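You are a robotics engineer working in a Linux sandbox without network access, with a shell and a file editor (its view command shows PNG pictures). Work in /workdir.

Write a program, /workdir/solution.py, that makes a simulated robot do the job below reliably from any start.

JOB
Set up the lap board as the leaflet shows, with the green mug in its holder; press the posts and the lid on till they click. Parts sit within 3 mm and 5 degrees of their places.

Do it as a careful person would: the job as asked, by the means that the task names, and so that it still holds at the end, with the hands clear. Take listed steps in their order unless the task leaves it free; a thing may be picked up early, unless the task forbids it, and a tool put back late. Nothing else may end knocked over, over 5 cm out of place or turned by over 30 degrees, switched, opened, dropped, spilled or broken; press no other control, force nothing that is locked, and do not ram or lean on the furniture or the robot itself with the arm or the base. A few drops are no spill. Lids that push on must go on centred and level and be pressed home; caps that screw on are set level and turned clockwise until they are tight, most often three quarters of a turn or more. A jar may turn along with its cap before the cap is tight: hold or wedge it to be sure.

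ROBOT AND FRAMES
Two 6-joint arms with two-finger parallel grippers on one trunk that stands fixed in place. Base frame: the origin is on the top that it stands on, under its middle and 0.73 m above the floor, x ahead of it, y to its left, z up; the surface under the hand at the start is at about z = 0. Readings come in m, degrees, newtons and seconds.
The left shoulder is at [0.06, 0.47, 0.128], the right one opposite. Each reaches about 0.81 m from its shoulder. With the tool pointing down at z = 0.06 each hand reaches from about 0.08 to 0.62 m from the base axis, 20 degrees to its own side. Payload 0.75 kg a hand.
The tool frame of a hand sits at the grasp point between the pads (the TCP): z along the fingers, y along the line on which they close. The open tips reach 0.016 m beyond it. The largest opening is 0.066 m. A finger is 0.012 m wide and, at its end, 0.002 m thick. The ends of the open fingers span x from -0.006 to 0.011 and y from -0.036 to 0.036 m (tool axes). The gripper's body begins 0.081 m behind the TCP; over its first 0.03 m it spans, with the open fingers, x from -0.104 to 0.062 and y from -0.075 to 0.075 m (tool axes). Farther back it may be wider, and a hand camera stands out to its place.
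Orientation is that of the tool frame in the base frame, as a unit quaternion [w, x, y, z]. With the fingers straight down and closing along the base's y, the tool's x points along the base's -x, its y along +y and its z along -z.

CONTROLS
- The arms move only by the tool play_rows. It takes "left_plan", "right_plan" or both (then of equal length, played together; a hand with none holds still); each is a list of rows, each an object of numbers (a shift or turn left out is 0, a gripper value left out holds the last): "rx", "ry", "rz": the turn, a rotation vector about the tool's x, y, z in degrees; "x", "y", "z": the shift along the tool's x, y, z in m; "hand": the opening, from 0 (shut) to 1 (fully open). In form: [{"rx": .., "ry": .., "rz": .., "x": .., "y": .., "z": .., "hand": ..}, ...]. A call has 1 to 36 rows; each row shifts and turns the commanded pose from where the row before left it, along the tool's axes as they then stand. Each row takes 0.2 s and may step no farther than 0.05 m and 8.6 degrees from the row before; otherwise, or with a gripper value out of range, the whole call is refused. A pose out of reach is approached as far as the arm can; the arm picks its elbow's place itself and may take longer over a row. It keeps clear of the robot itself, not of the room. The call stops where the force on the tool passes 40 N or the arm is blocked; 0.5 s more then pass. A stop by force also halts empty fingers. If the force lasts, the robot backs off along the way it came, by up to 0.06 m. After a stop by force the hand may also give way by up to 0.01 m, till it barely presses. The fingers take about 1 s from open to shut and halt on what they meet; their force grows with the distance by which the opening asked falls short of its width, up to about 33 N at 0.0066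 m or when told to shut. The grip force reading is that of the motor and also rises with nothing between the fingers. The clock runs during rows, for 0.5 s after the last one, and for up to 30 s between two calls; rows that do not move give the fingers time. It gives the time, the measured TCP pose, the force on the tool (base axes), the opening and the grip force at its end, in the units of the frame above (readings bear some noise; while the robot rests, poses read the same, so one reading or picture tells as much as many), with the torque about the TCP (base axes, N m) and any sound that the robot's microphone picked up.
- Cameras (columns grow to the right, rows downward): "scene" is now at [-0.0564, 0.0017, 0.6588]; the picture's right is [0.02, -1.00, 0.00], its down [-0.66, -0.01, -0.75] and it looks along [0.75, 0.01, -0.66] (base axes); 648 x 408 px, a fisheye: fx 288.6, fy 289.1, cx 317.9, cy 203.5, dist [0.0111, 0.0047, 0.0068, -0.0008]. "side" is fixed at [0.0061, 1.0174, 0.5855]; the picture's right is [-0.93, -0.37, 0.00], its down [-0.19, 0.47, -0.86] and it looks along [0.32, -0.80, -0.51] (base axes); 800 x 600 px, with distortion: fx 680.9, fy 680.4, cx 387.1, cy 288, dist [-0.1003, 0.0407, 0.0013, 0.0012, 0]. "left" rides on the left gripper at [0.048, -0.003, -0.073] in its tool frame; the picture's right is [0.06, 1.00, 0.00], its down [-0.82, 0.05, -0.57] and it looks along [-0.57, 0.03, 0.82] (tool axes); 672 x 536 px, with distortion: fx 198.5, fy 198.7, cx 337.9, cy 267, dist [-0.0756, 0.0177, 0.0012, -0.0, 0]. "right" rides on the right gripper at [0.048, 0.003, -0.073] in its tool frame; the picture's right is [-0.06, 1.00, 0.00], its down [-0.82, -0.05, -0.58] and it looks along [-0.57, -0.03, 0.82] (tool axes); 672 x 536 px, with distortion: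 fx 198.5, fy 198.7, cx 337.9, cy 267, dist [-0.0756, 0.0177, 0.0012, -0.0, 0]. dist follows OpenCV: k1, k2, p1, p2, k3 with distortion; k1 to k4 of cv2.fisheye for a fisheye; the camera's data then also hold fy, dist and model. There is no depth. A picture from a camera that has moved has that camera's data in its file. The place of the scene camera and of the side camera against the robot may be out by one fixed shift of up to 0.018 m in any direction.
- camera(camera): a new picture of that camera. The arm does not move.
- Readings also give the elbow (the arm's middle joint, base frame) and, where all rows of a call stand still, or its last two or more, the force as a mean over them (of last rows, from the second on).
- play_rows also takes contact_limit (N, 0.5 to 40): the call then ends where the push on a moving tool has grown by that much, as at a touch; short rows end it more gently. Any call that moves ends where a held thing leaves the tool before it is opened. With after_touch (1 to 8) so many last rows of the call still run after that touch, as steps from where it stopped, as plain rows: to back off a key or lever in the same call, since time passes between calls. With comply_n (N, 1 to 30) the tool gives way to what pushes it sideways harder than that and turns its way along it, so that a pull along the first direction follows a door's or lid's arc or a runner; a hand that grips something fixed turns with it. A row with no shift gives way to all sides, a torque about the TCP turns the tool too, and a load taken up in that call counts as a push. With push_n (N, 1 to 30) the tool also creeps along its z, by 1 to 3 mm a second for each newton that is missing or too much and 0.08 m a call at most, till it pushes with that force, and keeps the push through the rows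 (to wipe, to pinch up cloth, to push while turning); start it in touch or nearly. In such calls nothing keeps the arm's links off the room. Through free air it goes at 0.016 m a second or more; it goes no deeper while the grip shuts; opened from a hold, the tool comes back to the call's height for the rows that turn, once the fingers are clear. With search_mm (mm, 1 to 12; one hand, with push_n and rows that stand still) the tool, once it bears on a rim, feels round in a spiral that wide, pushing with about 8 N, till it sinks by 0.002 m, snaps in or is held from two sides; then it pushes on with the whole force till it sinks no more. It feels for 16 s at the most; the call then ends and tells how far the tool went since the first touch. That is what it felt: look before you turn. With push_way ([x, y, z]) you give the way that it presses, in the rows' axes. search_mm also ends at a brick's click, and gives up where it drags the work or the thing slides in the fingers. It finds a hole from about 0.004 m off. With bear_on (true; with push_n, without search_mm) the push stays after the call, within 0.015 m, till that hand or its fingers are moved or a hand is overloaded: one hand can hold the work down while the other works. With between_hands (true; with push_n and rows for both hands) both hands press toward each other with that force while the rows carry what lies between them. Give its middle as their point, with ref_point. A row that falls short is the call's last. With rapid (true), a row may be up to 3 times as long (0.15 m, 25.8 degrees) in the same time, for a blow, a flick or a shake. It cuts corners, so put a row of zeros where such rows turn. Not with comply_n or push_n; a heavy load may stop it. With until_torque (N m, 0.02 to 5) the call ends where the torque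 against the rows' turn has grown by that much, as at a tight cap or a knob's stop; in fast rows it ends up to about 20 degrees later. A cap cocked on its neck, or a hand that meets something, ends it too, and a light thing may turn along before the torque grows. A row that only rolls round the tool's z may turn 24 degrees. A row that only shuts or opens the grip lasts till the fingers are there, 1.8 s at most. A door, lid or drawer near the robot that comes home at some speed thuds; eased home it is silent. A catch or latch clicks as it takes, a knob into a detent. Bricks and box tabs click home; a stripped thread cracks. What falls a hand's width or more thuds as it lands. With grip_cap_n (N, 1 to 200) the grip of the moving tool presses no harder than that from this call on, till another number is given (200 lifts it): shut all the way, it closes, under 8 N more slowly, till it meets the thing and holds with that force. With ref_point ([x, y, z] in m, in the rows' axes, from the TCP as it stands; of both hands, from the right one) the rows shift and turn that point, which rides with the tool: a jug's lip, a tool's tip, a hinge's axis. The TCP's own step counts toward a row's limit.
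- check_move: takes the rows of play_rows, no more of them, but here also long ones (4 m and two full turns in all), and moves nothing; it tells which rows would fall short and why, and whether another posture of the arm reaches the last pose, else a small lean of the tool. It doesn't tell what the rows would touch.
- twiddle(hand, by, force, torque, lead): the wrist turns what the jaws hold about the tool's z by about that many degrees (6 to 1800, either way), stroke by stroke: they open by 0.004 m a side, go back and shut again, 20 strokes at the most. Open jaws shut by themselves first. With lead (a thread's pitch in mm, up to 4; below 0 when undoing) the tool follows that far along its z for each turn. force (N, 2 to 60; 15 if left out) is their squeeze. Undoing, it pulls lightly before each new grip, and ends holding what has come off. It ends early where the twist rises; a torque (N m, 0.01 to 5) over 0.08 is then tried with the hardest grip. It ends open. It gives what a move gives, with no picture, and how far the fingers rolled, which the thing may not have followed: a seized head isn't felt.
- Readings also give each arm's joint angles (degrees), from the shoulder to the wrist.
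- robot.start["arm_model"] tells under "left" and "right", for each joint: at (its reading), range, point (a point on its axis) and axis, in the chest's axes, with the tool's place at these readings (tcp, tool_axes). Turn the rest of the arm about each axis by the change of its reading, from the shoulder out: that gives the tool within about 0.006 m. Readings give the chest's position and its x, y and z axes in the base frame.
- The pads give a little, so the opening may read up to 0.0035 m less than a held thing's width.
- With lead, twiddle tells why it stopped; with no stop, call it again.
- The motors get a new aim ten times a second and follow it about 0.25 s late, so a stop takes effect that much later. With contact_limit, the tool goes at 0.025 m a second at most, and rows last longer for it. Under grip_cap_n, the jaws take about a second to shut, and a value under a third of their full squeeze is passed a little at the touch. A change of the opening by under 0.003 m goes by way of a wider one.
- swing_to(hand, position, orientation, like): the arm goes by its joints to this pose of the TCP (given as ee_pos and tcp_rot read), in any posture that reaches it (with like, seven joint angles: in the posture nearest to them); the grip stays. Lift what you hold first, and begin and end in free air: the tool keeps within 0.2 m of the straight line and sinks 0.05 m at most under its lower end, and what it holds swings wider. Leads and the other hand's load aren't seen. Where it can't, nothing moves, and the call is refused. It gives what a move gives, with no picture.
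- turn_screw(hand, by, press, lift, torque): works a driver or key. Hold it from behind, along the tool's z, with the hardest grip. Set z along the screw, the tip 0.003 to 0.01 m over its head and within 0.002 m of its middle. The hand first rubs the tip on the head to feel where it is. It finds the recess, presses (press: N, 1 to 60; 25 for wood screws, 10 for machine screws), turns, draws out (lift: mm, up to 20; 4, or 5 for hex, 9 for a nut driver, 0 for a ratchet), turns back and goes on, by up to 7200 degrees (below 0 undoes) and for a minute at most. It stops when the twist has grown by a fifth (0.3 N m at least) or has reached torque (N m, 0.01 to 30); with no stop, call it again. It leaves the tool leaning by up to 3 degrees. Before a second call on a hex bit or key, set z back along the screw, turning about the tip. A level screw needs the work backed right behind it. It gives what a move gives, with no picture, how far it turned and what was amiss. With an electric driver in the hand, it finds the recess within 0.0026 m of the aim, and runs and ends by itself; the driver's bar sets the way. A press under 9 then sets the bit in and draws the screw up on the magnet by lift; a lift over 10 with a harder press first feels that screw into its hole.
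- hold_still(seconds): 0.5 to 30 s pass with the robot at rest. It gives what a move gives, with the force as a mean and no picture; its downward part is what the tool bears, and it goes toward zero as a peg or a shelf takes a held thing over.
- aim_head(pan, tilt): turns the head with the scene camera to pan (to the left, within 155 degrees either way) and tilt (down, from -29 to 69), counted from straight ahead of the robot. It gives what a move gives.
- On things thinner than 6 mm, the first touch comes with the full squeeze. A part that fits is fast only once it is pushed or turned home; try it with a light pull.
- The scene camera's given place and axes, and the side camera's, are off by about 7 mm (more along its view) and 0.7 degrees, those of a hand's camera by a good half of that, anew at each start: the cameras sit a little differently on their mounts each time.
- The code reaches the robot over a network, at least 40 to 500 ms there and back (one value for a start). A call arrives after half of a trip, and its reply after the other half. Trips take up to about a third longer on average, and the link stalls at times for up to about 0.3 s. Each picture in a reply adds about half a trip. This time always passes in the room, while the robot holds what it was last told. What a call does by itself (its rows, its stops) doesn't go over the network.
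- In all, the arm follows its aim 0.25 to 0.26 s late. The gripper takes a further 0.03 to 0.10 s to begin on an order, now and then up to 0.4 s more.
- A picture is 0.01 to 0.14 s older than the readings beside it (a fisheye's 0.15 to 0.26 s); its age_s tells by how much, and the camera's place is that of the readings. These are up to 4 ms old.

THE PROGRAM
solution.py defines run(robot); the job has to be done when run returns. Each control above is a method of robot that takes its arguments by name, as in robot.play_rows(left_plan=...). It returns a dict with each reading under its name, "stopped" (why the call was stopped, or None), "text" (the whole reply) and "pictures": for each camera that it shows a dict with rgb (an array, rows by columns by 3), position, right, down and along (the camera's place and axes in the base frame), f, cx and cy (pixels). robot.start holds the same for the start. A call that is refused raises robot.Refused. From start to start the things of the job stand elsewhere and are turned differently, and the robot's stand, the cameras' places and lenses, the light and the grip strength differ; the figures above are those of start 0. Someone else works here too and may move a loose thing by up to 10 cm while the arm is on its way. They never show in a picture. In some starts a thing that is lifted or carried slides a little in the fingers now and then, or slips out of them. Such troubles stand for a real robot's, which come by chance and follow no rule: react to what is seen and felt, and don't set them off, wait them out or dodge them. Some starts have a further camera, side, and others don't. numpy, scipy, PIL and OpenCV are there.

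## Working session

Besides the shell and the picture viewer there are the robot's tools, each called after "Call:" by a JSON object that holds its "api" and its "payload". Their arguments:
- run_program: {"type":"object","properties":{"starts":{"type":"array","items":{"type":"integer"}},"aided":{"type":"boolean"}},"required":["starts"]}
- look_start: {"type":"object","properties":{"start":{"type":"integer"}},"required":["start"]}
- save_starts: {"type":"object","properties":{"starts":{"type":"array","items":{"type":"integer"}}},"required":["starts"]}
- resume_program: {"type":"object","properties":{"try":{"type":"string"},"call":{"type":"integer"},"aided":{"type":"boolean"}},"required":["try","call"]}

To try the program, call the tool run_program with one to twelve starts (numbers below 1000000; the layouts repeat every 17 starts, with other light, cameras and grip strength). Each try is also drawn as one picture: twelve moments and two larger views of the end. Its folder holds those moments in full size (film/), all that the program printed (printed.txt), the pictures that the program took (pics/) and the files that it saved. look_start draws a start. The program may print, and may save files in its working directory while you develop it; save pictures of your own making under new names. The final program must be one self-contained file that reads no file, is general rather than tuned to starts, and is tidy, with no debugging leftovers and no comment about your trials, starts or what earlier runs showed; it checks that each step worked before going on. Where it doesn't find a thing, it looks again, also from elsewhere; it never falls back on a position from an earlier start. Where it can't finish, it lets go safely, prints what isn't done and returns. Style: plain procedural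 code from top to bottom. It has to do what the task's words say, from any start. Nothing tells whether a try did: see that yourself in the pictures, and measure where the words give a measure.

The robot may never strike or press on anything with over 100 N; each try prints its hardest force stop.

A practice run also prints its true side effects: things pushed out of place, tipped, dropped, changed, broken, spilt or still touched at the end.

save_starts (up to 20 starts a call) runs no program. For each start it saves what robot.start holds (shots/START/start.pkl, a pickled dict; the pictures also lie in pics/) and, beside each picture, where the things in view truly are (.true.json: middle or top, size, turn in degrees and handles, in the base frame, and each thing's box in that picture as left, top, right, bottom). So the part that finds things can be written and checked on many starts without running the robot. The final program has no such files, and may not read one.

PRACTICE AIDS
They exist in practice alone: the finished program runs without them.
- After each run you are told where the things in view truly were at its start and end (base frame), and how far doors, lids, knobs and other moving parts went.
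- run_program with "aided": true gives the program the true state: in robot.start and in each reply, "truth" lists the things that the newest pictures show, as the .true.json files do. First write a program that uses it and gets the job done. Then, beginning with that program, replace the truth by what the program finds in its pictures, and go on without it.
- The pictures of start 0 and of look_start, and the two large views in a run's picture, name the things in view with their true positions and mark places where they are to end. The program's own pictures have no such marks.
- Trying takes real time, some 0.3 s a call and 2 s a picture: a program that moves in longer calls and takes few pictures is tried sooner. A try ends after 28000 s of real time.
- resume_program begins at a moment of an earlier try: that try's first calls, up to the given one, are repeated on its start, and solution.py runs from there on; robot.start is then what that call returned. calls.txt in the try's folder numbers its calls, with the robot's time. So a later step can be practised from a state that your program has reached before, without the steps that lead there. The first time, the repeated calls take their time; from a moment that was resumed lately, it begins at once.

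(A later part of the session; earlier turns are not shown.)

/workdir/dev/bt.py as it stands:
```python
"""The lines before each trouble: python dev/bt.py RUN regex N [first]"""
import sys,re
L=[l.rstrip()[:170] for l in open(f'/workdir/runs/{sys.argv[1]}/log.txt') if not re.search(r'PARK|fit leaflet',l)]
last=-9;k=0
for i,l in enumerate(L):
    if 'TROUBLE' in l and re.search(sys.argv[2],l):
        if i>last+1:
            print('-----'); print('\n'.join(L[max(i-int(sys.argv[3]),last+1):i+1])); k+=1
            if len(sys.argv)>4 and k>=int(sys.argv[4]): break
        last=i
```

```bash
cd /workdir && cat src/g_look.py
```

```text
# ---------------------------------------------------------------- finding things

NOWHERE = pose(-9000, 0, -9000)
IN_BLOCK = pose(z=5)


def camera_pose(picture):
    turn = Rotation.from_matrix(np.transpose([picture['right'], picture['down'], picture['along']]))
    return pose(*np.multiply(picture['position'], 1000), *turn.as_rotvec(degrees=True))


def look(w, arm=None):
    """A view from an arm's camera, or from the scene camera."""
    read(w, w.robot.hold_still(seconds=0.5))
    name = arm.name if arm else 'scene'
    picture = w.robot.camera(camera=name)['pictures'][name]
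    balls = [arm_balls(other, joints(other), other.opening) for other in w.arms if other is not arm]
    balls = [np.concatenate(each) for each in zip(*balls)]
    return make_view(picture, tool(arm) @ arm.mount if arm else camera_pose(picture) @ w.scene_error, balls, arm)


def fit_thing(w, view, thing, T, about, spread, reach):
    others = [(other.kind.shape, other.T) for other in w.things if other is not thing]
    if view.arm:
        others.append((fingers(view.arm.opening), tool(view.arm)))
    return fit_outline(view, thing.kind.shape, T, others, about, spread, reach)


def fit_resting(w, view, thing, T, point=(0, 0, 0), doubt=10):
    """Fits a thing that rests within about doubt of the pose T, truest at the given point of it.
    It keeps its tilt and its height; the fit's rise tells how much higher it seemed to be."""
    about = pose(*apply(T, point)[0])
    far = norm(about[:3, 3] - view.T[:3, 3])
    reach = np.clip(doubt * (4 if thing.name in ('board', 'leaflet') else 1) * view.lens['f'] / far, 5, 18)
    tilt = 1 if thing.name == 'straw' else 0.3
    fit = fit_thing(w, view, thing, T, about, [doubt, doubt, 0.6 + far / 250, tilt, tilt, doubt], reach)
    x, y, fit.rise, _, _, yaw = unpose(inv(about) @ fit.T @ inv(T) @ about)
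    fit.T = about @ pose(x, y, rz=yaw if thing.kind.period or T[2, 2] < 0.99 else 0) @ inv(about) @ T
    return fit


def shift(w, thing, T):
    """Notes a thing's new pose, and takes along what stands on it."""
    for other in w.things:
        if other.on is thing:
            shift(w, other, T @ inv(thing.T) @ other.T)
    thing.T = T


def named(w, name):
    return next(thing for thing in w.things if thing.name == name)


def apart(A, B):
    """How far two poses lie apart, seen from above."""
    return norm(A[:2, 3] - B[:2, 3])


def end_for_end(thing, T):
    """The pose T turned half round the middle of the thing's main colour, which looks much the same."""
    middle = pose(*apply(T, (thing.kind.marks.min(0) + thing.kind.marks.max(0)) / 2)[0])
    return middle @ pose(rz=180) @ inv(middle) @ T


def search(w, view, thing, lying):
    """Fits of a thing, upright or lying, wherever a view shows its colour and no other thing accounts for it."""
    if thing.name == 'straw' and not lying:
        fit = fit_resting(w, view, thing, named(w, 'block').T @ IN_BLOCK)
        fit.T = named(w, 'block').T @ IN_BLOCK
        return [fit]
    taken, spots = view.robot.copy(), TABLE.copy()
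    if view.arm:
        for corners in np.split(fingers(view.arm.opening).corners, 2):
            paint(view, taken, apply(tool(view.arm), corners))
    for other in w.things:
        if other is not thing and (other.name == 'leaflet' or other.kind.colour == thing.kind.colour):
            paint(view, taken, apply(other.T, other.kind.shape.corners))
        elif other is not thing and other.name == 'board':
            spots[box_gaps(apply(inv(other.T), spots + [0, 0, 9]), other.kind.bulk) < 0, 2] = TOP
    poses = stances(thing.kind, lying)
    found = sightings(view, thing.kind, poses[:3] + poses[-2:] if thing.name == 'leaflet' else poses, spots, taken)
    if lying or thing.name in ('board', 'spoon'):
        found += [end_for_end(thing, T) for T in found]
    return [fit_resting(w, view, thing, T, thing.kind.marks.mean(0)) for T in found]


def locate(w, view, thing, point=(0, 0, 0), least=0.7):
    """A thing's pose in a view, be it where it was or elsewhere; None if the view doesn't show it."""
    fits = [fit_resting(w, view, thing, thing.T, point)]
    if thing.name == 'post' and fallen(thing.T):
        fits.append(fit_resting(w, view, thing, end_for_end(thing, fits[0].T), point))
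    if fits[0].share < 0.75:
        fits += [fit_resting(w, view, thing, thing.goal, point)] + search(w, view, thing, False)
        if thing.kind.lying and max(fit.share for fit in fits) < (0.7 if thing.goal is NOWHERE else 0.93):
            fits += search(w, view, thing, True)
    best = max(fits, key=score)
    if view.arm and 0.3 < best.share < 0.8 and thing.name in PARTS:
        askew = fit_thing(w, view, thing, best.T, pose(*apply(best.T, point)[0]), [8] * 6, 18)
        best = askew if askew.score > best.score + 0.15 else best
    return best.T if best.share > least else None


def track(w, view, thing, point=(0, 0, 0), doubt=3):
    """Measures a thing anew in a hand's view, and tells whether it is still there, as far as that shows.
    Things rest at known heights, so a height that seems to be off is put down to the arm."""
    fit = fit_resting(w, view, thing, thing.T, point, doubt)
    if fit.share > 0.7 and fit.count > 20:
        shift(w, thing, fit.T)
        view.T, view.arm.stand = pose(z=-fit.rise) @ [view.T, view.arm.stand]
    return fit.share > 0.4 or fit.count < 25


def track_base(w, view, base, point):
    """Measures the board, and what stands on it as a base, near a point of the base."""
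    board = named(w, 'board')
    if base.on:
        track(w, view, board, apply(inv(board.T) @ base.T, point) * [1, 1, 0])
    if not track(w, view, base, point):
        raise Trouble('the %s is not where it was' % base.name)


def survey(w):
    """Follows up with the scene camera whatever is missing or has been moved."""
    view = look(w)
    for thing in w.things:
        fit = fit_resting(w, view, thing, thing.T)
        if thing.T is NOWHERE or fit.count > 20 and fit.share < (0.3 if thing.on else 0.6):
            T = locate(w, view, thing, least=0.85 if thing.on else 0.7)
            if T is not None and apart(T, thing.T if thing.on else thing.missed) > 20:
                shift(w, thing, T)
                thing.on = None
        elif fit.share > 0.7 and not thing.on and apart(fit.T, thing.T) > 8 and thing.name != 'straw':
            shift(w, thing, fit.T)


def hunt(w, thing):
    """Looks for a missing thing with the hand cameras, from all over the table."""
    for least in (0.7, 0.5):
        for arm in w.arms:
            for waist in (35, -10, -50, -85):
                travel(w, arm, np.array([waist * SIDES[arm.name], 0, 70, 0, 95, 0]))
                T = locate(w, look(w, arm), thing, least=least)
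                if T is not None:
                    shift(w, thing, T)
                    park(w, arm)
                    return
            park(w, arm)
    raise Trouble('the %s is nowhere to be seen' % thing.name)


# ---------------------------------------------------------------- calibration

def viewpoints(w, arm, count):
    """Joint angles from which the hand camera sees the whole board, as unlike each other as may be."""
    middle = named(w, 'board').T[:3, 3]
    x, y, _ = middle - shoulder(arm)
    aside, tilt, roll, far = np.reshape(np.meshgrid([0, -15, 15, -30, 30], [30, 0, 15, 45], [0, -60, 60],
                                                    [220, 180, 260]), (4, -1))
    q = solve_joints(arm, pose(*middle, rz=np.degrees(np.arctan2(y, x))) @ pose(rx=aside) @ pose(ry=180 - tilt)
                     @ pose(z=-far, rz=roll))
    q = q[(leeway(arm, q) > 5) & (clearance(w, arm, q, 66) > 70)]
    if len(q) < count:
        raise Trouble('there is no room to look at the board')
    chosen = [q[0]]
    while len(chosen) < count:
        chosen.append(q[norm((q[:, None] - chosen) * [1, 1, 1, 1, 1, 0.5], axis=-1).min(1).argmax()])
    return chosen[:1] + sorted(chosen[1:], key=lambda q: q[5])


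def measurement(view, fit, about):
    """A fitted pose in the camera's frame, with the weights for its errors."""
    doubt = 4 * inv(fit.firmness)[:6, :6] + np.diag([0.28, 0.28, 0.28, 0.14, 0.14, 0.14]) ** 2
    return Record(T=inv(view.T) @ fit.T @ about, weights=inv(np.linalg.cholesky(doubt)))


def measure_board(w, view):
    """The board's pose in a view whose own pose may be well off."""
    board = named(w, 'board')
    fit = fit_thing(w, view, board, board.T, board.T, [30, 30, 15, 5, 5, 8], 45 if view.arm else 13)
    if fit.share < 0.75:
        fit = max([fit_thing(w, view, board, board.T @ pose(x, y), board.T, [30, 30, 15, 5, 5, 8], 24)
                   for x in (-30, 0, 30) for y in (-30, 0, 30)], key=score)
    fit = fit_thing(w, view, board, fit.T, fit.T, [30, 30, 30, 8, 8, 8], 4)
    return measurement(view, fit, pose()) if fit.share > 0.75 else None


def measure_fingers(view):
    """The pose of the point between the open fingers in the hand camera's frame."""
    T = tool(view.arm)
    fit = fit_outline(view, fingers(view.arm.opening), T, [], T @ pose(*PINCH), [6, 6, 6, 1, 1, 1], 18)
    return measurement(view, fit, pose(*PINCH)) if fit.share > 0.75 else None


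def adjust(w, shots):
    """Finds the joints' offsets, the arms' stands, the cameras' mounts and the board's pose that explain the
    shots best. Tells the worst error that is left, in standard deviations."""
    board = named(w, 'board')
    level = pose(*unpose(board.T) * [1, 1, 0, 0, 0, 1])
    spread = np.array([[1.5, 0.6, 0.8, 4, 2, 5], [4, 4, 4, 0.4, 0.4, 0.4], [6, 4, 1, 0.4, 0.4, 0]] * 2
                      + [[12, 12, 12, 0.7, 0.7, 0.7], [99, 99, 0.3, 0.02, 0.02, 20]])

    def errors(x):
        rows = x.reshape(8, 6) * spread
        for arm, (offsets, mount, stand) in zip(w.arms, (rows[:3], rows[3:6])):
            arm.offsets, arm.mount = offsets, pose(*mount) @ arm.given_mount
            arm.stand = pose(*shoulder(arm)) @ pose(*stand) @ pose(*-shoulder(arm))
        w.scene_error, board.T = pose(*rows[6]), level @ pose(*rows[7])
        misses = [x]
        for arm, reading, target, seen in shots:
            if target == 'fingers':
                expected = inv(arm.mount) @ pose(*PINCH)
            else:
                expected = inv(tool(arm, reading + arm.offsets) @ arm.mount if arm else reading @ w.scene_error) @ board.T
            misses.append(seen.weights @ unpose(inv(seen.T) @ expected))
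        return np.concatenate(misses)

    misses = errors(least_squares(errors, np.zeros(48), method='lm', xtol=1e-4, ftol=1e-4).x)
    board.T = pose(*unpose(board.T) * [1, 1, 0, 0, 0, 1])
    return abs(misses).max()


def calibrate(w):
    """Looks at the board with all cameras to learn where the arms and the cameras truly are."""
    if named(w, 'board').T is NOWHERE:
        hunt(w, named(w, 'board'))
    view = look(w)
    shots = [(None, camera_pose(view.lens), 'board', measure_board(w, view))]
    for arm in w.arms:
        for q in viewpoints(w, arm, 6):
            travel(w, arm, q)
            view = look(w, arm)
            shots += [(arm, arm.reading, 'board', measure_board(w, view)),
                      (arm, arm.reading, 'fingers', measure_fingers(view))]
            shots = [shot for shot in shots if shot[3]]
            if adjust(w, shots) > 8:
                adjust(w, [])
                raise Trouble('the views of the board disagree')
        targets = [target for by, _, target, _ in shots if by is arm]
        if targets.count('board') < 4 or 'fingers' not in targets:
            raise Trouble('the %s camera did not see the board well' % arm.name)
        park(w, arm)
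    for thing in w.things:
        if thing.name not in ('board', 'leaflet'):
            thing.T = NOWHERE
    w.calibrated = True
```

```bash
cd /workdir && cat src/h_work.py
```

```text
# ---------------------------------------------------------------- handling the parts

def holding(arm):
    return 0.7 < arm.opening < PARTS[arm.held.name].width + 6


def measure_hold(w, arm, view, doubt=0.05):
    """Measures how the part sits in the fingers. A picture tells little about its distance from the camera,
    so that is trusted to within doubt, unless the part is seen to have slid."""
    thing, T, pinch = arm.held, tool(arm) @ arm.hold, tool(arm) @ pose(*PINCH)
    sight, wobble = pinch @ pose(ry=-28), np.array(PARTS[thing.name].wobble)
    fit = fit_thing(w, view, thing, T, sight, [2, 2, doubt, *wobble], 13)
    slid = fit_thing(w, view, thing, T, pinch, [3, 2, 3, *wobble], 13)
    if slid.share > fit.share + 0.075 or abs(unpose(inv(sight) @ fit.T @ inv(T) @ sight)[0]) > 1.5:
        fit = slid
    if fit.share < 0.75:
        turned = [fit_thing(w, view, thing, pinch @ pose(z=4, ry=turn) @ inv(pinch) @ T, pinch,
                            [6, 4, 6, *2 * wobble], 24) for turn in (0, -12, 12, -28, 28)]
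        fit = max([fit] + [other for other in turned if other.score > fit.score + 0.12], key=score)
    if fit.share < 0.45 or not holding(arm):
        raise Trouble('the %s is not in the fingers as it should be' % thing.name)
    thing.T, arm.hold = fit.T, inv(tool(arm)) @ fit.T


def approach(w, arm, thing, goal):
    """Brings the open hand over a part, following it if it is moved, and gives a grip that suits its goal."""
    opening = pick_opening(thing, thing.T)
    set_fingers(w, arm, opening)
    for _ in range(4):
        grip, before = plan_move(w, arm, thing, thing.T, goal)[1], thing.T
        if grip is None:
            break
        travel(w, arm, solve_joints(arm, pose(z=pick_rise(thing)) @ way_in(thing, thing.T) @ grip))
        view = look(w, arm)
        for other in w.things:
            if other is not thing and not other.on and apart(other.T, thing.T) < 180:
                track(w, view, other, doubt=8)
        T = locate(w, view, thing, apply(grip, PINCH), 0.6)
        if T is None:
            thing.T, thing.missed = NOWHERE, before
            raise Trouble('the %s is not where it was' % thing.name)
        thing.T = T
        change = unpose(inv(before @ grip) @ T @ grip)
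        if (norm(change[:3]) < 15 and norm(change[3:]) < 12
                and effort(w, arm, T @ grip[None], pick_rise(thing), opening, thing, 8 * fallen(T))[0] < np.inf):
            return grip
    raise Trouble('the %s arm cannot get at the %s' % (arm.name, thing.name))


def pick(w, arm, thing, goal):
    """Grips a part and lifts it."""
    part = PARTS[thing.name]
    grip = approach(w, arm, thing, goal)
    heights = apply(thing.T, thing.kind.shape.corners)[:, 2]
    tips = apply(thing.T @ grip, fingers(part.width).corners)[:, 2].min()
    grip = inv(thing.T) @ pose(z=np.clip(heights.min() + 0.5 - tips, 0, 4)) @ thing.T @ grip
    above = min(heights.max() - apply(thing.T @ grip, PINCH)[0, 2] + 12, pick_rise(thing))
    ready = way_in(thing, thing.T)
    ready = pose(z=above * (ready is thing.T)) @ ready @ grip
    glide(w, arm, ready)
    settle(w, arm, ready, PINCH, np.clip((arm.opening - part.width) / 8, 1, 2))
    glide(w, arm, thing.T @ grip)
    if not track(w, look(w, arm), thing, apply(grip, PINCH)):
        raise Trouble('the %s is not between the fingers' % thing.name)
    settle(w, arm, thing.T @ grip, PINCH, 1.1)
    arm.held, arm.hold = thing, inv(tool(arm)) @ thing.T
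    for other in w.things:
        other.goal = goal if other is thing else NOWHERE
    set_fingers(w, arm, 0)
    if not holding(arm):
        raise Trouble('the fingers missed the %s' % thing.name)
    height = max(pick_rise(thing), (part.depth + 20) * (apart(thing.T, goal) < 15))
    glide(w, arm, pose(z=height) @ tool(arm), 8)
    measure_hold(w, arm, look(w, arm), 0.3)


def push_home(w, arm, T, click):
    """Presses on the held part at the tool pose T: lightly, then harder up to the force click until it clicks."""
    foot = arm.hold[:3, 3]
    press(w, arm, T, foot, [1, 3])
    for force in range(10, click + 1, 4):
        if not w.clicked:
            press(w, arm, T, foot, [force - 2, force])
    if click:
        press(w, arm, tool(arm), foot, [8, 5, 3])
    press(w, arm, tool(arm), foot, [0])


def is_fast(w, arm):
    """Tries the held part with a light pull."""
    T = tool(arm)
    glide(w, arm, pose(z=10) @ T, 5, False)
    fast = tool(arm)[2, 3] - T[2, 3] < 2.5
    if fast:
        glide(w, arm, T, 5, False)
    return fast


def seat(w, arm, goal, depth, click):
    """Lowers the held part by depth to the pose goal, unless it is held up, and tells whether it is home."""
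    T = goal @ inv(arm.hold)
    w.clicked = False
    for height in range(depth - 8, 8, -25):
        glide(w, arm, pose(z=height) @ T, 7, False)
        if tool(arm)[2, 3] > T[2, 3] + height + 4.5:
            press(w, arm, pose(z=height) @ T, PINCH, [2, 4])
        if tool(arm)[2, 3] > T[2, 3] + height + 4.5:
            return False
    glide(w, arm, T, 7, False)
    push_home(w, arm, T, click)
    if click:
        return w.clicked or is_fast(w, arm)
    return (tool(arm) @ arm.hold)[2, 3] < goal[2, 3] + max(4.5, depth / 8)


def centre(w, arm, base, spot):
    """Evens out the play of the held part in its place, holding it just off the bottom."""
    height = (tool(arm) @ arm.hold)[2, 3] + 1.5
    for _ in range(3):
        view = look(w, arm)
        measure_hold(w, arm, view)
        track_base(w, view, base, spot[:3, 3])
        goal = base.T @ spot
        if apart(arm.held.T, goal) < PARTS[arm.held.name].play:
            return
        settle(w, arm, pose(z=height - goal[2, 3]) @ goal @ inv(arm.hold), arm.hold[:3, 3], 0.8)


def release(w, arm):
    thing = arm.held
    thing.T = tool(arm) @ arm.hold
    set_fingers(w, arm, PARTS[thing.name].release)
    arm.held = None
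    glide(w, arm, pose(z=pick_rise(thing) - 10) @ tool(arm), 8)


def measure_swing(w, arm, base):
    """Measures with the scene camera how a long part, whose foot the hand can't see, hangs over its base."""
    view = look(w)
    fit = fit_thing(w, view, base, base.T, base.T, [5, 5, 1, 0.1, 0.1, 0.1], 5)
    if fit.share > 0.7 and fit.count > 20:
        view.T = pose(*(base.T - fit.T)[:3, 3]) @ view.T
        fit = fit_thing(w, view, arm.held, arm.held.T, tool(arm) @ pose(*PINCH), [1, 0.1, 1, 0.03, 4, 0.03], 10)
        if fit.share > 0.7 and fit.count > 20:
            foot = (inv(tool(arm)) @ fit.T)[:3, 3]
            swing = np.degrees(np.cross(unit(arm.hold[:3, 3] - PINCH), unit(foot - PINCH))[1])
            arm.hold = pose(*PINCH, ry=swing) @ pose(*-PINCH) @ arm.hold


def line_up(w, arm, base, spot, depth):
    """Brings the held part just over a spot on a base. Gives its goal, or None if it has turned in the fingers."""
    frame = base or Record(T=pose())
    planned, mouth = frame.T @ spot @ inv(arm.hold), spot[:3, 3] + [0, 0, depth]
    blind = base and not in_sight(arm, arm.hold)
    back = solve_joints(arm, pose(*-140 * unit(planned[:2, 2]), depth + 20) @ planned)
    if blind and leeway(arm, back) > 0 and clearance(w, arm, back, arm.opening, arm.held, load_of(arm)) > 10:
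        travel(w, arm, back)
        track_base(w, look(w, arm), base, mouth)
    travel(w, arm, solve_joints(arm, pose(z=depth + 20) @ planned))
    for height, tolerance in ((7, 2), (4, 0.7)):
        view = look(w, arm)
        measure_hold(w, arm, view)
        if blind:
            measure_swing(w, arm, base)
        elif base:
            track_base(w, view, base, mouth)
        T = frame.T @ spot @ inv(arm.hold)
        if norm(unpose(inv(planned) @ T)[3:]) > 4:
            return None
        settle(w, arm, pose(z=depth + height) @ T, arm.hold[:3, 3], tolerance)
    return frame.T @ spot


def place(w, arm, base, spot, depth):
    """Sets the held part on a spot on a base (None: the table) and lets go. Where it doesn't go in, it is tried
    again, and then a little to each side. Gives the spot, turned as the part came to sit."""
    thing, part = arm.held, PARTS[arm.held.name]
    spots = spot @ symmetries(thing)
    for attempt, aside in enumerate([(0, 0), (0, 0), (0, 0), (2, 0), (-2, 0), (0, 2), (0, -2)]):
        poses = (base.T if base else pose()) @ spots @ inv(arm.hold)
        costs = effort(w, arm, poses, depth + 20, part.release, thing, slack=3)
        costs += norm(unpose(inv(tool(arm)) @ poses)[:, 3:], axis=1) / 10 * bool(attempt)
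        if costs.min() == np.inf:
            break
        spot = spots[costs.argmin()]
        goal = line_up(w, arm, base, spot @ pose(*aside), depth)
        if goal is None:
            continue
        if seat(w, arm, goal, depth, part.click if base else 0):
            if base and part.play:
                centre(w, arm, base, spot)
            release(w, arm)
            return spot
        glide(w, arm, pose(z=depth + 20) @ goal @ inv(arm.hold), 8)
    raise Trouble('the %s does not go into its place' % thing.name)


def inspect(w, arm, thing, base, spot):
    """Checks that a part which has been let go sits in its place."""
    view, top = look(w, arm), pose(z=0.8 * thing.kind.bulk[:, 6].max())
    track_base(w, view, base, spot[:3, 3])
    goal = base.T @ spot
    fit = fit_thing(w, view, thing, goal, goal @ top, [3, 3, 0.4, 0.5, 0.5, 3], 10)
    x, y, z, rx, ry, rz = unpose(inv(goal @ top) @ fit.T @ top)
    misfit = np.array([np.hypot(x, y), abs(z), norm([rx, ry, rz * bool(thing.kind.period)])])
    _say('   misfit', thing.name, misfit.round(1))  #dbg
    limits = [2.6, 3.5, 4] if PARTS[thing.name].play else [5, 4, 4.5]
    if (misfit > limits).any() or fit.count > 25 and fit.share < 0.5:
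        raise Trouble('the %s does not sit well' % thing.name)
    thing.T = goal @ pose(x, y)


def resting_places(w, thing, lying):
    """Where a part can stand or lie for a while: a base, a spot on it, the depth to go in, and the pose there."""
    if thing.name == 'straw' and not lying:
        return [(named(w, 'block'), IN_BLOCK, 40, named(w, 'block').T @ IN_BLOCK)]
    x, y = np.reshape(np.meshgrid(range(60, 541, 60), range(-510, 511, 60)), (2, -1, 1))
    spots = (pose(x, y) @ np.reshape(stances(thing.kind, lying)[:36:4], (-1, 4, 4))).reshape(-1, 4, 4)
    points = apply(spots, thing.kind.skin) * [1, 1, 0] + [0, 0, 5]
    gaps = [box_gaps(apply(inv(other.T), points), other.kind.bulk) for other in w.things if other is not thing]
    gaps = np.min(gaps + [box_gaps(points, FIXTURES) - 20, points[..., 0] + 30], (0, 2))
    return [(None, spot, 0, spot) for spot in sorted(spots[gaps > 25], key=lambda spot: apart(spot, thing.T))]


def relay(w, thing, goal, limit):
    """Moves a part to where it can be gripped better for its goal, if that costs less than limit.
    A fallen part may have to be laid down another way before it can be stood up."""
    best, stands, least = None, [], least_effort(w, thing, thing.T)
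    for *place_there, T in resting_places(w, thing, False) + resting_places(w, thing, True):
        if limit <= least or fallen(T) and (limit < least + 80 or not fallen(thing.T)):
            break
        ends = [(goal, 0)] + sorted(stands, key=lambda stand: apart(stand[0], T) + stand[1])[:int(fallen(T))]
        onward = min(least_cost(w, thing, T, end) + rest for end, rest in ends)
        if not fallen(T):
            stands.append((T, onward + 5))
        for arm in w.arms if onward < limit else []:
            cost = plan_move(w, arm, thing, thing.T, T)[0] + onward + 5 * fallen(T)
            if cost < limit:
                limit, best = cost, (arm, T, place_there)
    if best:
        arm, T, place_there = best
        pick(w, arm, thing, T)
        place(w, arm, *place_there)
    return bool(best)


def do_step(w, step):
    """Takes the handiest part for a step to its place, or first to where it is handier."""
    part = PARTS[step.name]
    base = named(w, part.base)
    goal = base.T @ step.spot
    loose = [thing for thing in w.things if thing.name == step.name and not thing.on]
    for thing in loose:
        if thing.T is NOWHERE:
            hunt(w, thing)
        if thing.name == 'straw' and fallen(thing.T):
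            ends = thing.T.copy(), end_for_end(thing, thing.T)
            costs = [min(least_cost(w, thing, T, goal), least_effort(w, thing, T) + 100) for T in ends]
            thing.T = ends[int(costs[1] + 20 < costs[0])]
    loose = [thing for thing in loose if apart(thing.T, goal) < 70] or loose
    options = [(plan_move(w, arm, thing, thing.T, goal)[0], arm, thing) for thing in loose for arm in w.arms]
    cost, arm, thing = min(options, key=lambda option: option[0])
    if cost < 40 or not relay(w, thing, goal, cost - 15):
        pick(w, arm, thing, goal)
        spot = place(w, arm, base, step.spot, part.depth)
        if part.click:
            thing.T = base.T @ spot
        else:
            inspect(w, arm, thing, base, spot)
        step.thing, thing.on = thing, base
        for arm in w.arms:
            arm.failures = []


def clear_hand(w, arm):
    """After a trouble: sets down what the hand still holds, opens it and takes it away."""
    read(w, w.robot.hold_still(seconds=1))
    if arm.held and not holding(arm):
        set_fingers(w, arm, max(PARTS[arm.held.name].release, arm.opening + 8))
        arm.held.T, arm.held = NOWHERE, None
    if tool(arm)[2, 3] < 280:
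        rise(w, arm, 60 + (PARTS[arm.held.name].depth if arm.held else 0))
    if arm.held:
        thing, grips = arm.held, symmetries(arm.held) @ inv(arm.hold)
        places = resting_places(w, thing, False) + resting_places(w, thing, True)
        costs = [effort(w, arm, T @ grips, depth + 20, PARTS[thing.name].opening, thing).min()
                 + apart(T, tool(arm)) / 150 - 50 * T[2, 2] for _, _, depth, T in places]
        if min(costs, default=np.inf) == np.inf:
            raise Trouble('there is no place to set the %s down' % thing.name)
        place(w, arm, *places[np.argmin(costs)][:3])
    park(w, arm)


def let_go(w, arm):
    """As the last resort: lowers what the hand holds until it touches, opens the hand and lifts it."""
    if arm.held:
        down = dict(zip('xyz', (-0.012 * tool(arm)[2, :3]).tolist()))
        with suppress(Trouble):
            send(w, arm, [down] * 36, contact_limit=10)
        set_fingers(w, arm, arm.opening + 12)
        arm.held.T, arm.held = NOWHERE, None
        guess_command(arm)
    rise(w, arm, 80)


def recover(w):
    """Gets both hands empty and clear, by the gentlest means that works."""
    for arm in w.arms:
        arm.failures.append(joints(arm))
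        for remedy in (clear_hand, clear_hand, let_go):
            try:
                remedy(w, arm)
                break
            except (Trouble, w.robot.Refused) as trouble:
                print('Trouble:', trouble)


# ---------------------------------------------------------------- the job

def wake(robot):
    """What the program knows at the start: its arms, and things that it has yet to find."""
    w = Record(robot=robot, clicked=False, scene_error=pose(), calibrated=False,
               things=[Record(name=name, kind=KINDS[name], T=NOWHERE, goal=NOWHERE, missed=NOWHERE, on=None)
                       for name in [*KINDS, 'post', 'post']],
               arms=[Record(name=name, stand=pose(), offsets=np.zeros(6), bias=np.zeros(6), held=None, failures=[])
                     for name in SIDES])
    read(w, robot.start)
    for arm in w.arms:
        arm.given_mount = arm.mount = inv(tool(arm)) @ camera_pose(robot.start['pictures'][arm.name])
        guess_command(arm)
    robot.aim_head(pan=0, tilt=58)
    return w


def run(robot):
    w = wake(robot)
    places = ([('pad', HOLDER)] + [('post', np.add(HOLDER, lug)) for lug in LUGS]
              + [('ring', HOLDER), ('mug', HOLDER), ('lid', (0, 0)), ('straw', (0, 0)),
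                 ('cup', CUP_RIM), ('bowl', BOWL_RIM), ('spoon', SLOT)])
    todo = steps = [Record(name=name, spot=pose(*at, PARTS[name].seat), thing=None, tries=0) for name, at in places]
    while todo and todo[0].tries < 10:
        todo[0].tries += 1
        try:
            for arm in w.arms:
                if not w.calibrated:
                    rise(w, arm, max(310 - tool(arm)[2, 3], 0))
                park(w, arm)
            survey(w)
            todo = [step for step in steps if not (step.thing and step.thing.on)]
            if not w.calibrated:
                calibrate(w)
                far = [norm((named(w, 'board').T @ step.spot)[:3, 3] - shoulder(w.arms[0])) for step in steps[1:4]]
                steps[1:4] = [steps[1 + i] for i in np.argsort(far)[::-1]]
            elif todo:
                do_step(w, todo[0])
        except (Trouble, robot.Refused) as trouble:
            print('Trouble:', trouble)
            recover(w)
    print('Not done: ' + ', '.join(step.name for step in todo) if todo else 'The lap board is set up.')
```

```bash
cd /workdir && export OMP_NUM_THREADS=1 OPENBLAS_NUM_THREADS=1; cp -r src tmp/src_014; python dev/bt.py 014_start45 'get to' 14 | cut -c1-220 | head -80; awk 'length>120 {print FILENAME": "FNR": "length}' src/*.py; cat dev/build.py; cat dev/trace.py | head -120
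```

```text
-----
[421 620]   fit straw share 0.90 n 140 moved [ 1.7 -0.5 -0.1 -0.1 -2.4  0.3] ERR [  4.9 -12.5  -2.8] yaw 0.0 tilt 94.7/90 z [0.113, 0.124]
[421 620]   fit straw share 0.94 n 146 moved [ 6.8 -0.2 -4.5 -0.2 -4.7  0.2] ERR [  5.3 -13.9   1.4] yaw 0.0 tilt 92.4/90 z [0.113, 0.124]
[421 620] PLACE right lid
[422 628]     move r 36 at [341.3 -33.2 370.2] miss [-1.9 -1.8  0.6] [ 0.05 -0.79  1.14  0.05 -0.46  0.4 ] F [ 0.3 -0.6  1. ] open 4.5
[424 629] LOOK right v424
[424 629]   fit straw share 0.90 n 146 moved [ 2.3  0.1 -0.   0.1 -0.5  0. ] ERR [ 1.  -0.7 11. ] yaw 0.0 tilt 0.7/178 z [0.184, 0.375]
[424 629]   fit straw share 0.89 n 151 moved [ 3.7  0.3 -1.9  0.  -1.4  0. ] ERR [-0.1 -2.3 12.5] yaw 0.0 tilt 1.5/178 z [0.184, 0.375]
[424 629]   fit board share 0.99 n 150 moved [-0.3  0.5 -1.3 -0.1 -0.1  0. ] ERR [ 1.3  0.6 -0.5] yaw 0.4 tilt 0.1/0 z [0.0, 0.028]
[424 629]   fit lid share 1.00 n 52 moved [-0.8 -1.1  0.8 -0.   0.  -0. ] ERR [1.2 1.2 0.3] yaw 0.0 tilt 0.0/0 z [0.147, 0.178]
[425 631]     move r 2 at [342.5 -29.7 363.8] miss [-1.6 -0.3  5.5] [ 0.02 -0.75  0.43  0.27 -0.72  0.11] F [-0.3 -1.9  4.9] open 4.5
[426 632]     move r 2 at [343.  -28.9 363.5] miss [-1.   0.4  5.8] [ 0.04  0.01 -0.97  0.21  0.29  0.16] F [-1.4 -1.8  4.8] open 4.5
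[427 633]     move r 2 at [343.3 -29.1 363.4] miss [-1.  -0.3  5.7] [ 0.03 -0.31 -0.41  0.11 -0.06  0.16] F [-2.9 -2.9  5.6] open 4.5
[428 634]     move r 2 at [343.9 -29.1 363.3] miss [-0.5 -0.3  5.6] [ 0.02 -0.32 -0.35  0.03 -0.17  0.16] F [-1.3 -0.8  9.1] open 4.5
[429 635]     move r 2 at [344.3 -28.6 363.3] miss [-0.1  0.1  5.7] [ 0.   -0.47 -0.01  0.05 -0.63  0.15] F [ 0.2  0.3 13.7] open 4.5
[429 635] TROUBLE place the right hand does not get to its place
-----
[429 635] CLEAR_HAND left
[430 637] CLEAR_HAND right
[431 639] PLACE right block
[432 645]     move r 20 at [ 365.5 -379.4  231.5] miss [-2.1  0.5 -5.5] [ 0.07  0.47  0.24  0.41  0.55 -0.25] F [2.8 2.1 0.6] open 4.3
[434 646] LOOK right v434
[434 646]   fit straw share 0.91 n 163 moved [-0.7  0.1  0.   0.1 -0.  -0.1] ERR [ 1.5  0.7 14.9] yaw 0.0 tilt 1.3/180 z [0.045, 0.235]
[434 646]   fit straw share 0.92 n 160 moved [-1.1  0.1  0.4  0.1  0.2 -0.1] ERR [ 2.   0.7 14.6] yaw 0.0 tilt 1.5/180 z [0.045, 0.235]
[434 646]   fit block share 0.99 n 70 moved [ 1.5 -1.   0.2  0.1  0.  -0.3] ERR [ 4.2 -0.  -0.3] yaw 0.4 tilt 0.1/0 z [0.0, 0.045]
[435 648]     move r 2 at [ 372.4 -380.   230.4] miss [3.3 0.7 6.2] [ 0.05  0.02 -0.83 -0.36 -0.1   0.08] F [-0.7  0.8 13.3] open 4.2
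[435 648] TROUBLE place the right hand does not get to its place
-----
[435 648] CLEAR_HAND right
[437 653]     move r 14 at [ 376.1 -379.4  426.5] miss [ 3.   0.5 -9.1] [-0.09  0.94  0.46 -0.1   0.58  0.39] F [-2.  -1.2 -2.7] open 4.2
[437 653] PLACE right block
[438 657]     move r 9 at [ 365.8 -380.7  233.1] miss [-3.   0.4 -3.3] [-0.01 -0.13  0.45  0.58  0.24 -0.31] F [1.9 1.6 0.5] open 4.2
[440 658] LOOK right v440
[440 658]   fit straw share 0.91 n 164 moved [-0.4 -0.1  0.   0.2  3.3 -0.5] ERR [ 3.3  0.6 15.3] yaw 0.0 tilt 4.1/177 z [0.047, 0.237]
[440 658]   fit straw share 0.91 n 162 moved [-0.8 -0.1  0.1  0.4  3.5 -0.3] ERR [ 3.6  0.6 15.4] yaw 0.0 tilt 4.2/177 z [0.047, 0.237]
[440 658]   fit block share 1.00 n 66 moved [-0.3  0.1  0.1  0.1  0.  -0.1] ERR [ 3.9  0.1 -0.4] yaw 0.4 tilt 0.1/0 z [0.0, 0.045]
[441 660]     move r 2 at [ 371.5 -380.5  230.6] miss [1.4 0.4 6.2] [ 0.09 -0.39 -0.52 -0.25 -0.08  0.13] F [ 1.1 -1.2  7.9] open 4.2
[442 661]     move r 2 at [ 370.7 -381.2  230.9] miss [1.2 0.  7.1] [-0.2  -0.51 -0.61  0.23 -0.03 -0.34] F [1.2 0.1 9.5] open 4.2
[443 662]     move r 2 at [ 373.  -380.6  230.7] miss [4.  0.8 6.8] [-0.13 -0.06 -0.71 -0.2  -0.57 -0.19] F [ 0.1 -1.2 14.4] open 4.2
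[443 662] TROUBLE place the right hand does not get to its place
src/c_arm.py: 23: 121
src/e_plan.py: 37: 121
src/g_look.py: 213: 122
import sys,glob
s=''.join(open(f).read() for f in sorted(glob.glob('/workdir/src/*.py')))
if 'final' in sys.argv: s=''.join(l for l in s.splitlines(True) if not l.rstrip().endswith('#dbg'))
else: s+=open('/workdir/dev/trace.py').read()
for a in sys.argv:
    if a.startswith('drop='): s=s.replace('_DROP = {}','_DROP = dict(%s)'%a[5:].replace(':','='))
compile(s,'solution.py','exec')
open('/workdir/solution.py' if 'tmp' not in sys.argv else '/workdir/tmp/sol.py','w').write(s); print(len(s.splitlines()),'lines')


# ================================================================ tracing (development only)
import json, pickle, sys, time, traceback, os
np.set_printoptions(suppress=True, linewidth=220, precision=2)
_KIND={'lap board':'board','holder ring':'ring','grip pad':'pad','trial mug':'mug','long straw':'straw','scoop bowl':'bowl','pill cup':'cup','thick-handled spoon':'spoon','holder post':'post','mug lid':'lid','straw block':'block','leaflet':'leaflet'}
_D = Record(log=None, calls=[], t=0, view=None, fits=[], truth=[], n=0, moves=[], quiet=0, w=None, dir='.', views=[], draw=True)
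def _say(*a):
    print('[%d %.0f]' % (len(_D.calls), _D.t), *a, file=_D.log, flush=True)
class _Robot:
    def __init__(s, robot): s._r = robot; s.start = robot.start; s.Refused = robot.Refused
    def __getattr__(s, name):
        def call(**k):
            try: r = getattr(s._r, name)(**k)
            except s._r.Refused as e:
                _D.calls.append((name, k, str(e))); _say('REFUSED', name, e); raise
            c = dict(r); c['pictures'] = {n: dict(p, rgb=cv2.imencode('.png', p['rgb'], [cv2.IMWRITE_PNG_COMPRESSION, 1])[1] if _D.dir == '.' else None) for n, p in (r.get('pictures') or {}).items()}
            _D.calls.append((name, k, c)); _D.t = r.get('t', _D.t)
            if name == 'camera': _D.truth = r.get('truth') or []
            else:
                extra = [l for l in r['text'].split('\n') if l and not l.startswith(('t:', 'left', 'right', 'chest', 'head'))]
                if extra or r['stopped']: _say('TEXT', name, r['stopped'], '|'.join(extra)[:400])
            return r
        return call
def _vs_truth(name, T):
    c = apply(T, KINDS[name].shape.corners); m = KINDS[name].shape.corners; m = apply(T, (m.min(0) + m.max(0)) / 2)[0]
    ts = [t for t in _D.truth if _KIND.get(t['name']) == name]
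    if not ts: return ''
    t = min(ts, key=lambda t: norm(np.array(t['centre']) * 1000 - m)); p = KINDS[name].period
    yaw = (np.degrees(np.arctan2(T[1, 0], T[0, 0])) - t['yaw'] + p / 2) % p - p / 2 if p else 0
    return 'ERR %s yaw %.1f tilt %.1f/%s z %s' % ((m - np.array(t['centre']) * 1000).round(1), yaw, angle(T[:3, 2], [0, 0, 1]), t['tilt'], t['foot_top_z'])
def _flush():
    if _D.view is None or not _D.draw: return
    im = cv2.resize(np.ascontiguousarray(_D.view.lens['rgb'][..., ::-1]), None, fx=2, fy=2, interpolation=cv2.INTER_CUBIC)
    for f in _D.fits:
        if hasattr(f, 'shown'):
            for u, wt, m in zip(*f.shown):
                cv2.circle(im, tuple(np.round(((u + .5) * 2 - .5) * 16).astype(int).tolist()), 20, (0, 0, 255) if wt == 0 else (0, 255, 0) if abs(m) < .8 else (255, 0, 0) if m > 0 else (255, 0, 255), -1, cv2.LINE_AA, 4)
    cv2.imwrite('%s/v%03d.jpg' % (_D.dir, _D.n), im, [cv2.IMWRITE_JPEG_QUALITY, 88]); _D.view = None; _D.fits = []
def _wrap(name):
    def deco(f):
        g = globals().get(name)
        if g: globals()[name] = lambda *a, **k: f(g, *a, **k)
    return deco
@_wrap('look')
def _(g, w, arm=None):
    _flush(); v = g(w, arm); _D.view = v; _D.n = len(_D.calls); _say('LOOK', arm.name if arm else 'scene', 'v%03d' % _D.n)
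    _D.views.append(dict(n=_D.n, arm=arm and arm.name, T=v.T, truth=_D.truth, arms=[{k: (x.name if k == 'held' and x else x) for k, x in vars(a).items()} for a in w.arms], things=[(t.name, t.T) for t in w.things]))
    return v
@_wrap('read')
def _(g, w, r): _D.w = w; return g(w, r)
@_wrap('fit_outline')
def _(g, view, shape, T, others, about, spread, reach, *a, **k):
    f = g(view, shape, T, others, about, spread, reach, *a, **k)
    if f.count: f.shown = view.shown
    name = next((n for n, k in KINDS.items() if k.shape is shape), 'fingers')
    if not _D.quiet and T[2, 3] > -999:
        _D.fits.append(f); _say('  fit', name, 'share %.2f n %d' % (f.share, f.count), 'moved', unpose(inv(about) @ f.T @ inv(T) @ about).round(1), _vs_truth(name, f.T) if name in KINDS else '')
        if _D.views: _D.views[-1].setdefault('fits', []).append((name, T, about, spread, reach, f.T, f.share))
    return f
@_wrap('search')
def _(g, w, view, thing, *a, **k):
    _D.quiet += 1; t0 = time.time()
    try: fs = g(w, view, thing, *a, **k)
    finally: _D.quiet -= 1
    f = max(fs, key=lambda f: f.score, default=Record(share=0))
    _D.fits.append(f); _say('  search', thing.name, a, 'share %.2f' % f.share, (str(unpose(f.T).round(0)) + ' n %d ' % f.count + _vs_truth(thing.name, f.T)) if f.share else '', '%.1fs' % (time.time() - t0)); return fs
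@_wrap('adjust')
def _(g, w, shots):
    t0 = time.time(); r = g(w, shots)
    _say('  adjust', *[np.r_[a.offsets, unpose(a.mount @ inv(a.given_mount))] for a in w.arms], unpose(w.scene_error), _vs_truth('board', named(w, 'board').T), '%.1fs' % (time.time() - t0))
    _say('   worst %.1f' % r); return r
@_wrap('misfit')
def _(g, thing, *a): r = g(thing, *a); _say('   misfit', thing.name, r.round(1)); return r
@_wrap('plan_move')
def _(g, w, arm, thing, *a):
    r = g(w, arm, thing, *a)
    if r[1] is not None and sys._getframe(2).f_code.co_name == 'approach': _say('   plan', arm.name, thing.name, 'cost %.1f tilt %.0f' % (r[0], -np.sign(r[1][2, 0]) * angle(r[1][:3, 2], [0, 0, -1])), apply(r[1], PINCH)[0].round())
    return r
@_wrap('follow')
def _(g, w, arm, way, *a, **k):
    q0, b0 = joints(arm), arm.bias; g(w, arm, way, *a, **k)
    _D.moves.append((len(_D.calls), arm.name, q0, np.array(way), joints(arm), arm.command + arm.offsets, b0, a, k))
    _say('    move', arm.name[0], len(way), 'at', apply(tool(arm), PINCH)[0].round(1), 'miss', (apply(tool(arm), PINCH) - apply(tool(arm, way[-1]), PINCH))[0].round(1), (joints(arm) - way[-1]).round(2), 'F', arm.force, 'open %.1f' % arm.opening)
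@_wrap('press')
def _(g, w, arm, T, point, forces, *a, **k):
    g(w, arm, T, point, forces, *a, **k); _say('    press', np.round(forces[-1], 1), len(forces), 'miss', (apply(tool(arm), point) - apply(T, point))[0].round(1), unpose(tool(arm) @ inv(T))[3:].round(1), 'F', arm.force, 'open %.1f' % arm.opening, 'clicked', w.clicked)
@_wrap('settle')
def _(g, w, arm, T, point, *a, **k):
    n = len(_D.calls); r = g(w, arm, T, point, *a, **k); _say('   settle', len(_D.calls) - n, 'miss', (apply(tool(arm), point) - apply(T, point))[0].round(1), unpose(tool(arm) @ inv(T))[3:].round(1), 'bias', arm.bias); return r
@_wrap('set_fingers')
def _(g, w, arm, *a, **k): g(w, arm, *a, **k); _say('   fingers', a, '-> %.1f' % arm.opening, _D.calls[-1][2].get(arm.name + '_grip_force'))
for _n in 'measure_swing centre is_fast pick place seat park survey calibrate find_all relay clear_hand approach release let_go inspect hunt'.split():
    @_wrap(_n)
    def _(g, *a, _n=_n, **k):
        _say(_n.upper(), *[x.name for x in a if hasattr(x, 'name')])
        try: return g(*a, **k)
        except Trouble as e: _say('TROUBLE', _n, e); raise
_DROP = {}
def _slip(w, arm, mode):
    t = arm.held
    if t and not hasattr(t, 'fate'):
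        p = _DROP.get(t.name, _DROP.get('all', 0)); t.fate = _D.rng.choice(['lift', 'way'], p=[1 - _DROP.get('way', 0), _DROP.get('way', 0)]) if _D.rng.random() < p else None
    if t and t.fate == mode: t.fate = None; return True
def _open(w, arm):
    a = _D.rng.uniform(0, 7); P = pose(*apply(tool(arm), PINCH)[0]); k = _DROP.get('tilt', 0) * dict(cup=2.2, straw=.7).get(arm.held.name, 1)
    for a in a + np.arange(7) * bool(k):
        T = pose(z=15) @ P @ pose(rx=k * np.cos(a), ry=k * np.sin(a)) @ inv(P) @ tool(arm); q = solve_joints(arm, T)
        if k and leeway(arm, q) > 0 and clearance(w, arm, q, arm.opening, arm.held) > 10: travel(w, arm, q); break
    _say('INJECTED DROP', arm.held.name, (tool(arm) @ arm.hold)[:3, 3].round()); set_fingers(w, arm, arm.opening + 9); set_fingers(w, arm, 0)
@_wrap('follow')
def _(g, w, arm, way, *a, **k):
    if _DROP and len(way) > 6 and _slip(w, arm, 'lift' if a else 'way'):
        n = int(len(way) * (_D.rng.uniform(.6, .95) if a else _D.rng.uniform(.1, .8))) + 1; n = min(n, len(way) - 1); g(w, arm, way[:n], *a, **k); _open(w, arm); way = way[n:]
    g(w, arm, way, *a, **k)
@_wrap('run')
def _(g, robot):
    _D.log = open(_D.dir + '/log.txt', 'w'); t0 = time.time(); _D.rng = np.random.default_rng(int(robot.start['pictures']['scene']['rgb'].sum()))
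    try: g(_Robot(robot))
    except Exception: _say(traceback.format_exc()); print(traceback.format_exc()[-700:])
```

```bash
cd /workdir && grep -n "^\[\(40[0-9]\|41[0-9]\|42[0-4]\) " runs/014_start45/log.txt | cut -c1-200 | tail -60
```

```text
852:[401 585] LOOK right v401
853:[401 585]   fit straw share 0.00 n 0 moved [-0. -0.  0.  0.  0.  0.] ERR [-32.7 350.8  79. ] yaw 0.0 tilt 0.0/90 z [0.044, 0.054]
854:[401 585]   search straw (False,) share 0.00  0.0s
855:[401 585]   search straw (True,) share 0.94 [ 360. -292.    4.   63.   73.  -63.] n 89 ERR [  1.8   2.9 -45.1] yaw 0.0 tilt 90.0/90 z [0.044, 0.054] 0.4s
856:[401 585] PARK right
857:[402 588]     move r 6 at [ 263.1 -470.6  363.3] miss [-0.4  0.2  2.1] [ 0.04 -0.23 -0.24  0.01 -0.09 -0.22] F [ 1.2 -0.3  1.7] open 21.1
858:[402 588] PICK right straw
859:[402 588] APPROACH right straw
860:[403 590]    fingers (21,) -> 21.1 0.1
861:[403 590]    plan right straw cost 12.5 tilt -70 [  0.  -0. 172.]
862:[404 594]     move r 16 at [ 383.2 -462.3   73.5] miss [-1.9  0.  -0.3] [ 0.12 -0.31  0.4  -0.29 -0.16 -0.03] F [-0.5  1.3  0.2] open 21.1
863:[406 595] LOOK right v406
864:[406 595]   fit block share 0.84 n 104 moved [ 1.1 -1.2  0.6  0.  -0.  -0. ] ERR [3.5 1.  0.1] yaw 0.5 tilt 0.0/0 z [0.0, 0.045]
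865:[406 595]   fit straw share 0.31 n 118 moved [ 2.7  0.4  0.  -0.   0.   0.2] ERR [  4.3   3.3 -45.1] yaw 0.0 tilt 90.0/90 z [0.044, 0.054]
866:[406 595]   fit straw share 0.00 n 24 moved [-0. -0.  0.  0.  0.  0.] ERR [-32.7 350.8  79. ] yaw 0.0 tilt 0.0/90 z [0.044, 0.054]
867:[406 595]   search straw (False,) share 0.00  0.0s
868:[406 595]   search straw (True,) share 0.76 [ 345. -162.    4.   64.   73.  -64.] n 34 ERR [-14.4 133.3 -45.1] yaw 0.0 tilt 90.0/90 z [0.044, 0.054] 0.6s
869:[406 595]   fit straw share 0.74 n 34 moved [ 0.2 -0.9  0.5 -0.2 -0.3  0. ] ERR [-14.3 132.3 -44.9] yaw 0.0 tilt 89.8/90 z [0.044, 0.054]
870:[406 595]    plan right straw cost 20.0 tilt -90 [  0.   0. 172.]
871:[407 599]     move r 7 at [ 367.1 -331.1   71.7] miss [-0.8  0.9 -2.1] [ 0.08  0.15  0.26  0.23 -0.39  0.29] F [1.  0.1 1. ] open 21.1
872:[409 600] LOOK right v409
873:[409 600]   fit straw share 0.29 n 174 moved [-0.9 -0.1  0.   0.   0.   0.9] ERR [-16.5 133.  -45.1] yaw 0.0 tilt 90.0/90 z [0.044, 0.054]
874:[409 600]   fit straw share 0.00 n 0 moved [-0. -0.  0.  0.  0.  0.] ERR [-32.7 350.8  79. ] yaw 0.0 tilt 0.0/90 z [0.044, 0.054]
875:[409 600]   search straw (False,) share 0.00  0.0s
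876:[409 600]   search straw (True,) share 0.48 [ 362. -305.    4.   61.   74.  -61.] n 60 ERR [  7.9  -9.4 -45.1] yaw 0.0 tilt 90.0/90 z [0.044, 0.054] 0.5s
877:[409 600]   fit straw share 0.98 n 124 moved [-4.7 -5.9 34.1  6.8  0.1 -2.1] ERR [  6.  -15.3  -2. ] yaw 0.0 tilt 96.7/90 z [0.044, 0.054]
878:[409 600]    plan right straw cost 10.3 tilt 40 [  0.   0. 172.]
879:[410 608]     move r 28 at [ 389.5 -480.8  107.4] miss [-0.1 -0.9 -0.5] [ 0.09  0.1  -0.31 -0.48  0.08 -0.13] F [-1.7  2.5  0.3] open 21.1
880:[412 609] LOOK right v412
881:[412 609]   fit block share 0.92 n 118 moved [-0.8 -0.1 -0.  -0.  -0.1  0.2] ERR [ 2.7  0.9 -0.5] yaw 0.7 tilt 0.1/0 z [0.0, 0.045]
882:[412 609]   fit straw share 0.81 n 197 moved [-1.6  1.   0.3 -0.   0.  -0.7] ERR [  5.3 -14.1  -1.7] yaw 0.0 tilt 96.7/90 z [0.044, 0.054]
883:[413 611]     move r 4 at [ 387.3 -478.6   73. ] miss [-0.6  0.3 -0.9] [ 0.1   0.2  -0.09 -0.2   0.12 -0.07] F [0.7 0.  2.4] open 21.1
884:[413 611]    settle 0 miss [-0.6  0.3 -0.9] [0.  0.2 0.3] bias [ 0.02 -0.01  0.16 -0.2  -0.05 -0.16]
885:[414 612]     move r 4 at [ 386.7 -479.2   37.4] miss [-1.2 -0.3 -2.1] [ 0.03  0.36 -0.1  -0.35  0.06 -0.28] F [ 0.6 -0.8  1.5] open 21.1
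886:[416 613] LOOK right v416
887:[416 613]   fit straw share 0.49 n 197 moved [ 0.2 -1.2  1.   0.2  0.1  0.1] ERR [  5.4 -15.4  -0.6] yaw 0.0 tilt 97.0/90 z [0.044, 0.054]
888:[417 615]     move r 2 at [ 387.9 -478.3   38.4] miss [0.2 0.  0.1] [-0.   -0.   -0.01  0.04 -0.01  0.18] F [-0.4  0.  -0.3] open 21.1
889:[417 615]    settle 1 miss [-0.   0.6 -1.2] [ 0.4  0.2 -0. ] bias [ 0.03  0.11  0.13 -0.31 -0.03 -0.2 ]
890:[418 616]    fingers (0,) -> 4.6 32.5
891:[419 618]     move r 10 at [ 387.8 -478.2  107.9] miss [ 0.2 -0.3 -1.2] [-0.03  0.29 -0.07  0.01  0.02 -0.1 ] F [ 0.2 -0.7 -1.4] open 4.5
892:[421 620] LOOK right v421
893:[421 620]   fit straw share 0.90 n 140 moved [ 1.7 -0.5 -0.1 -0.1 -2.4  0.3] ERR [  4.9 -12.5  -2.8] yaw 0.0 tilt 94.7/90 z [0.113, 0.124]
894:[421 620]   fit straw share 0.94 n 146 moved [ 6.8 -0.2 -4.5 -0.2 -4.7  0.2] ERR [  5.3 -13.9   1.4] yaw 0.0 tilt 92.4/90 z [0.113, 0.124]
895:[421 620] PLACE right lid
896:[422 628]     move r 36 at [341.3 -33.2 370.2] miss [-1.9 -1.8  0.6] [ 0.05 -0.79  1.14  0.05 -0.46  0.4 ] F [ 0.3 -0.6  1. ] open 4.5
897:[424 629] LOOK right v424
898:[424 629]   fit straw share 0.90 n 146 moved [ 2.3  0.1 -0.   0.1 -0.5  0. ] ERR [ 1.  -0.7 11. ] yaw 0.0 tilt 0.7/178 z [0.184, 0.375]
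899:[424 629]   fit straw share 0.89 n 151 moved [ 3.7  0.3 -1.9  0.  -1.4  0. ] ERR [-0.1 -2.3 12.5] yaw 0.0 tilt 1.5/178 z [0.184, 0.375]
900:[424 629]   fit board share 0.99 n 150 moved [-0.3  0.5 -1.3 -0.1 -0.1  0. ] ERR [ 1.3  0.6 -0.5] yaw 0.4 tilt 0.1/0 z [0.0, 0.028]
901:[424 629]   fit lid share 1.00 n 52 moved [-0.8 -1.1  0.8 -0.   0.  -0. ] ERR [1.2 1.2 0.3] yaw 0.0 tilt 0.0/0 z [0.147, 0.178]
```

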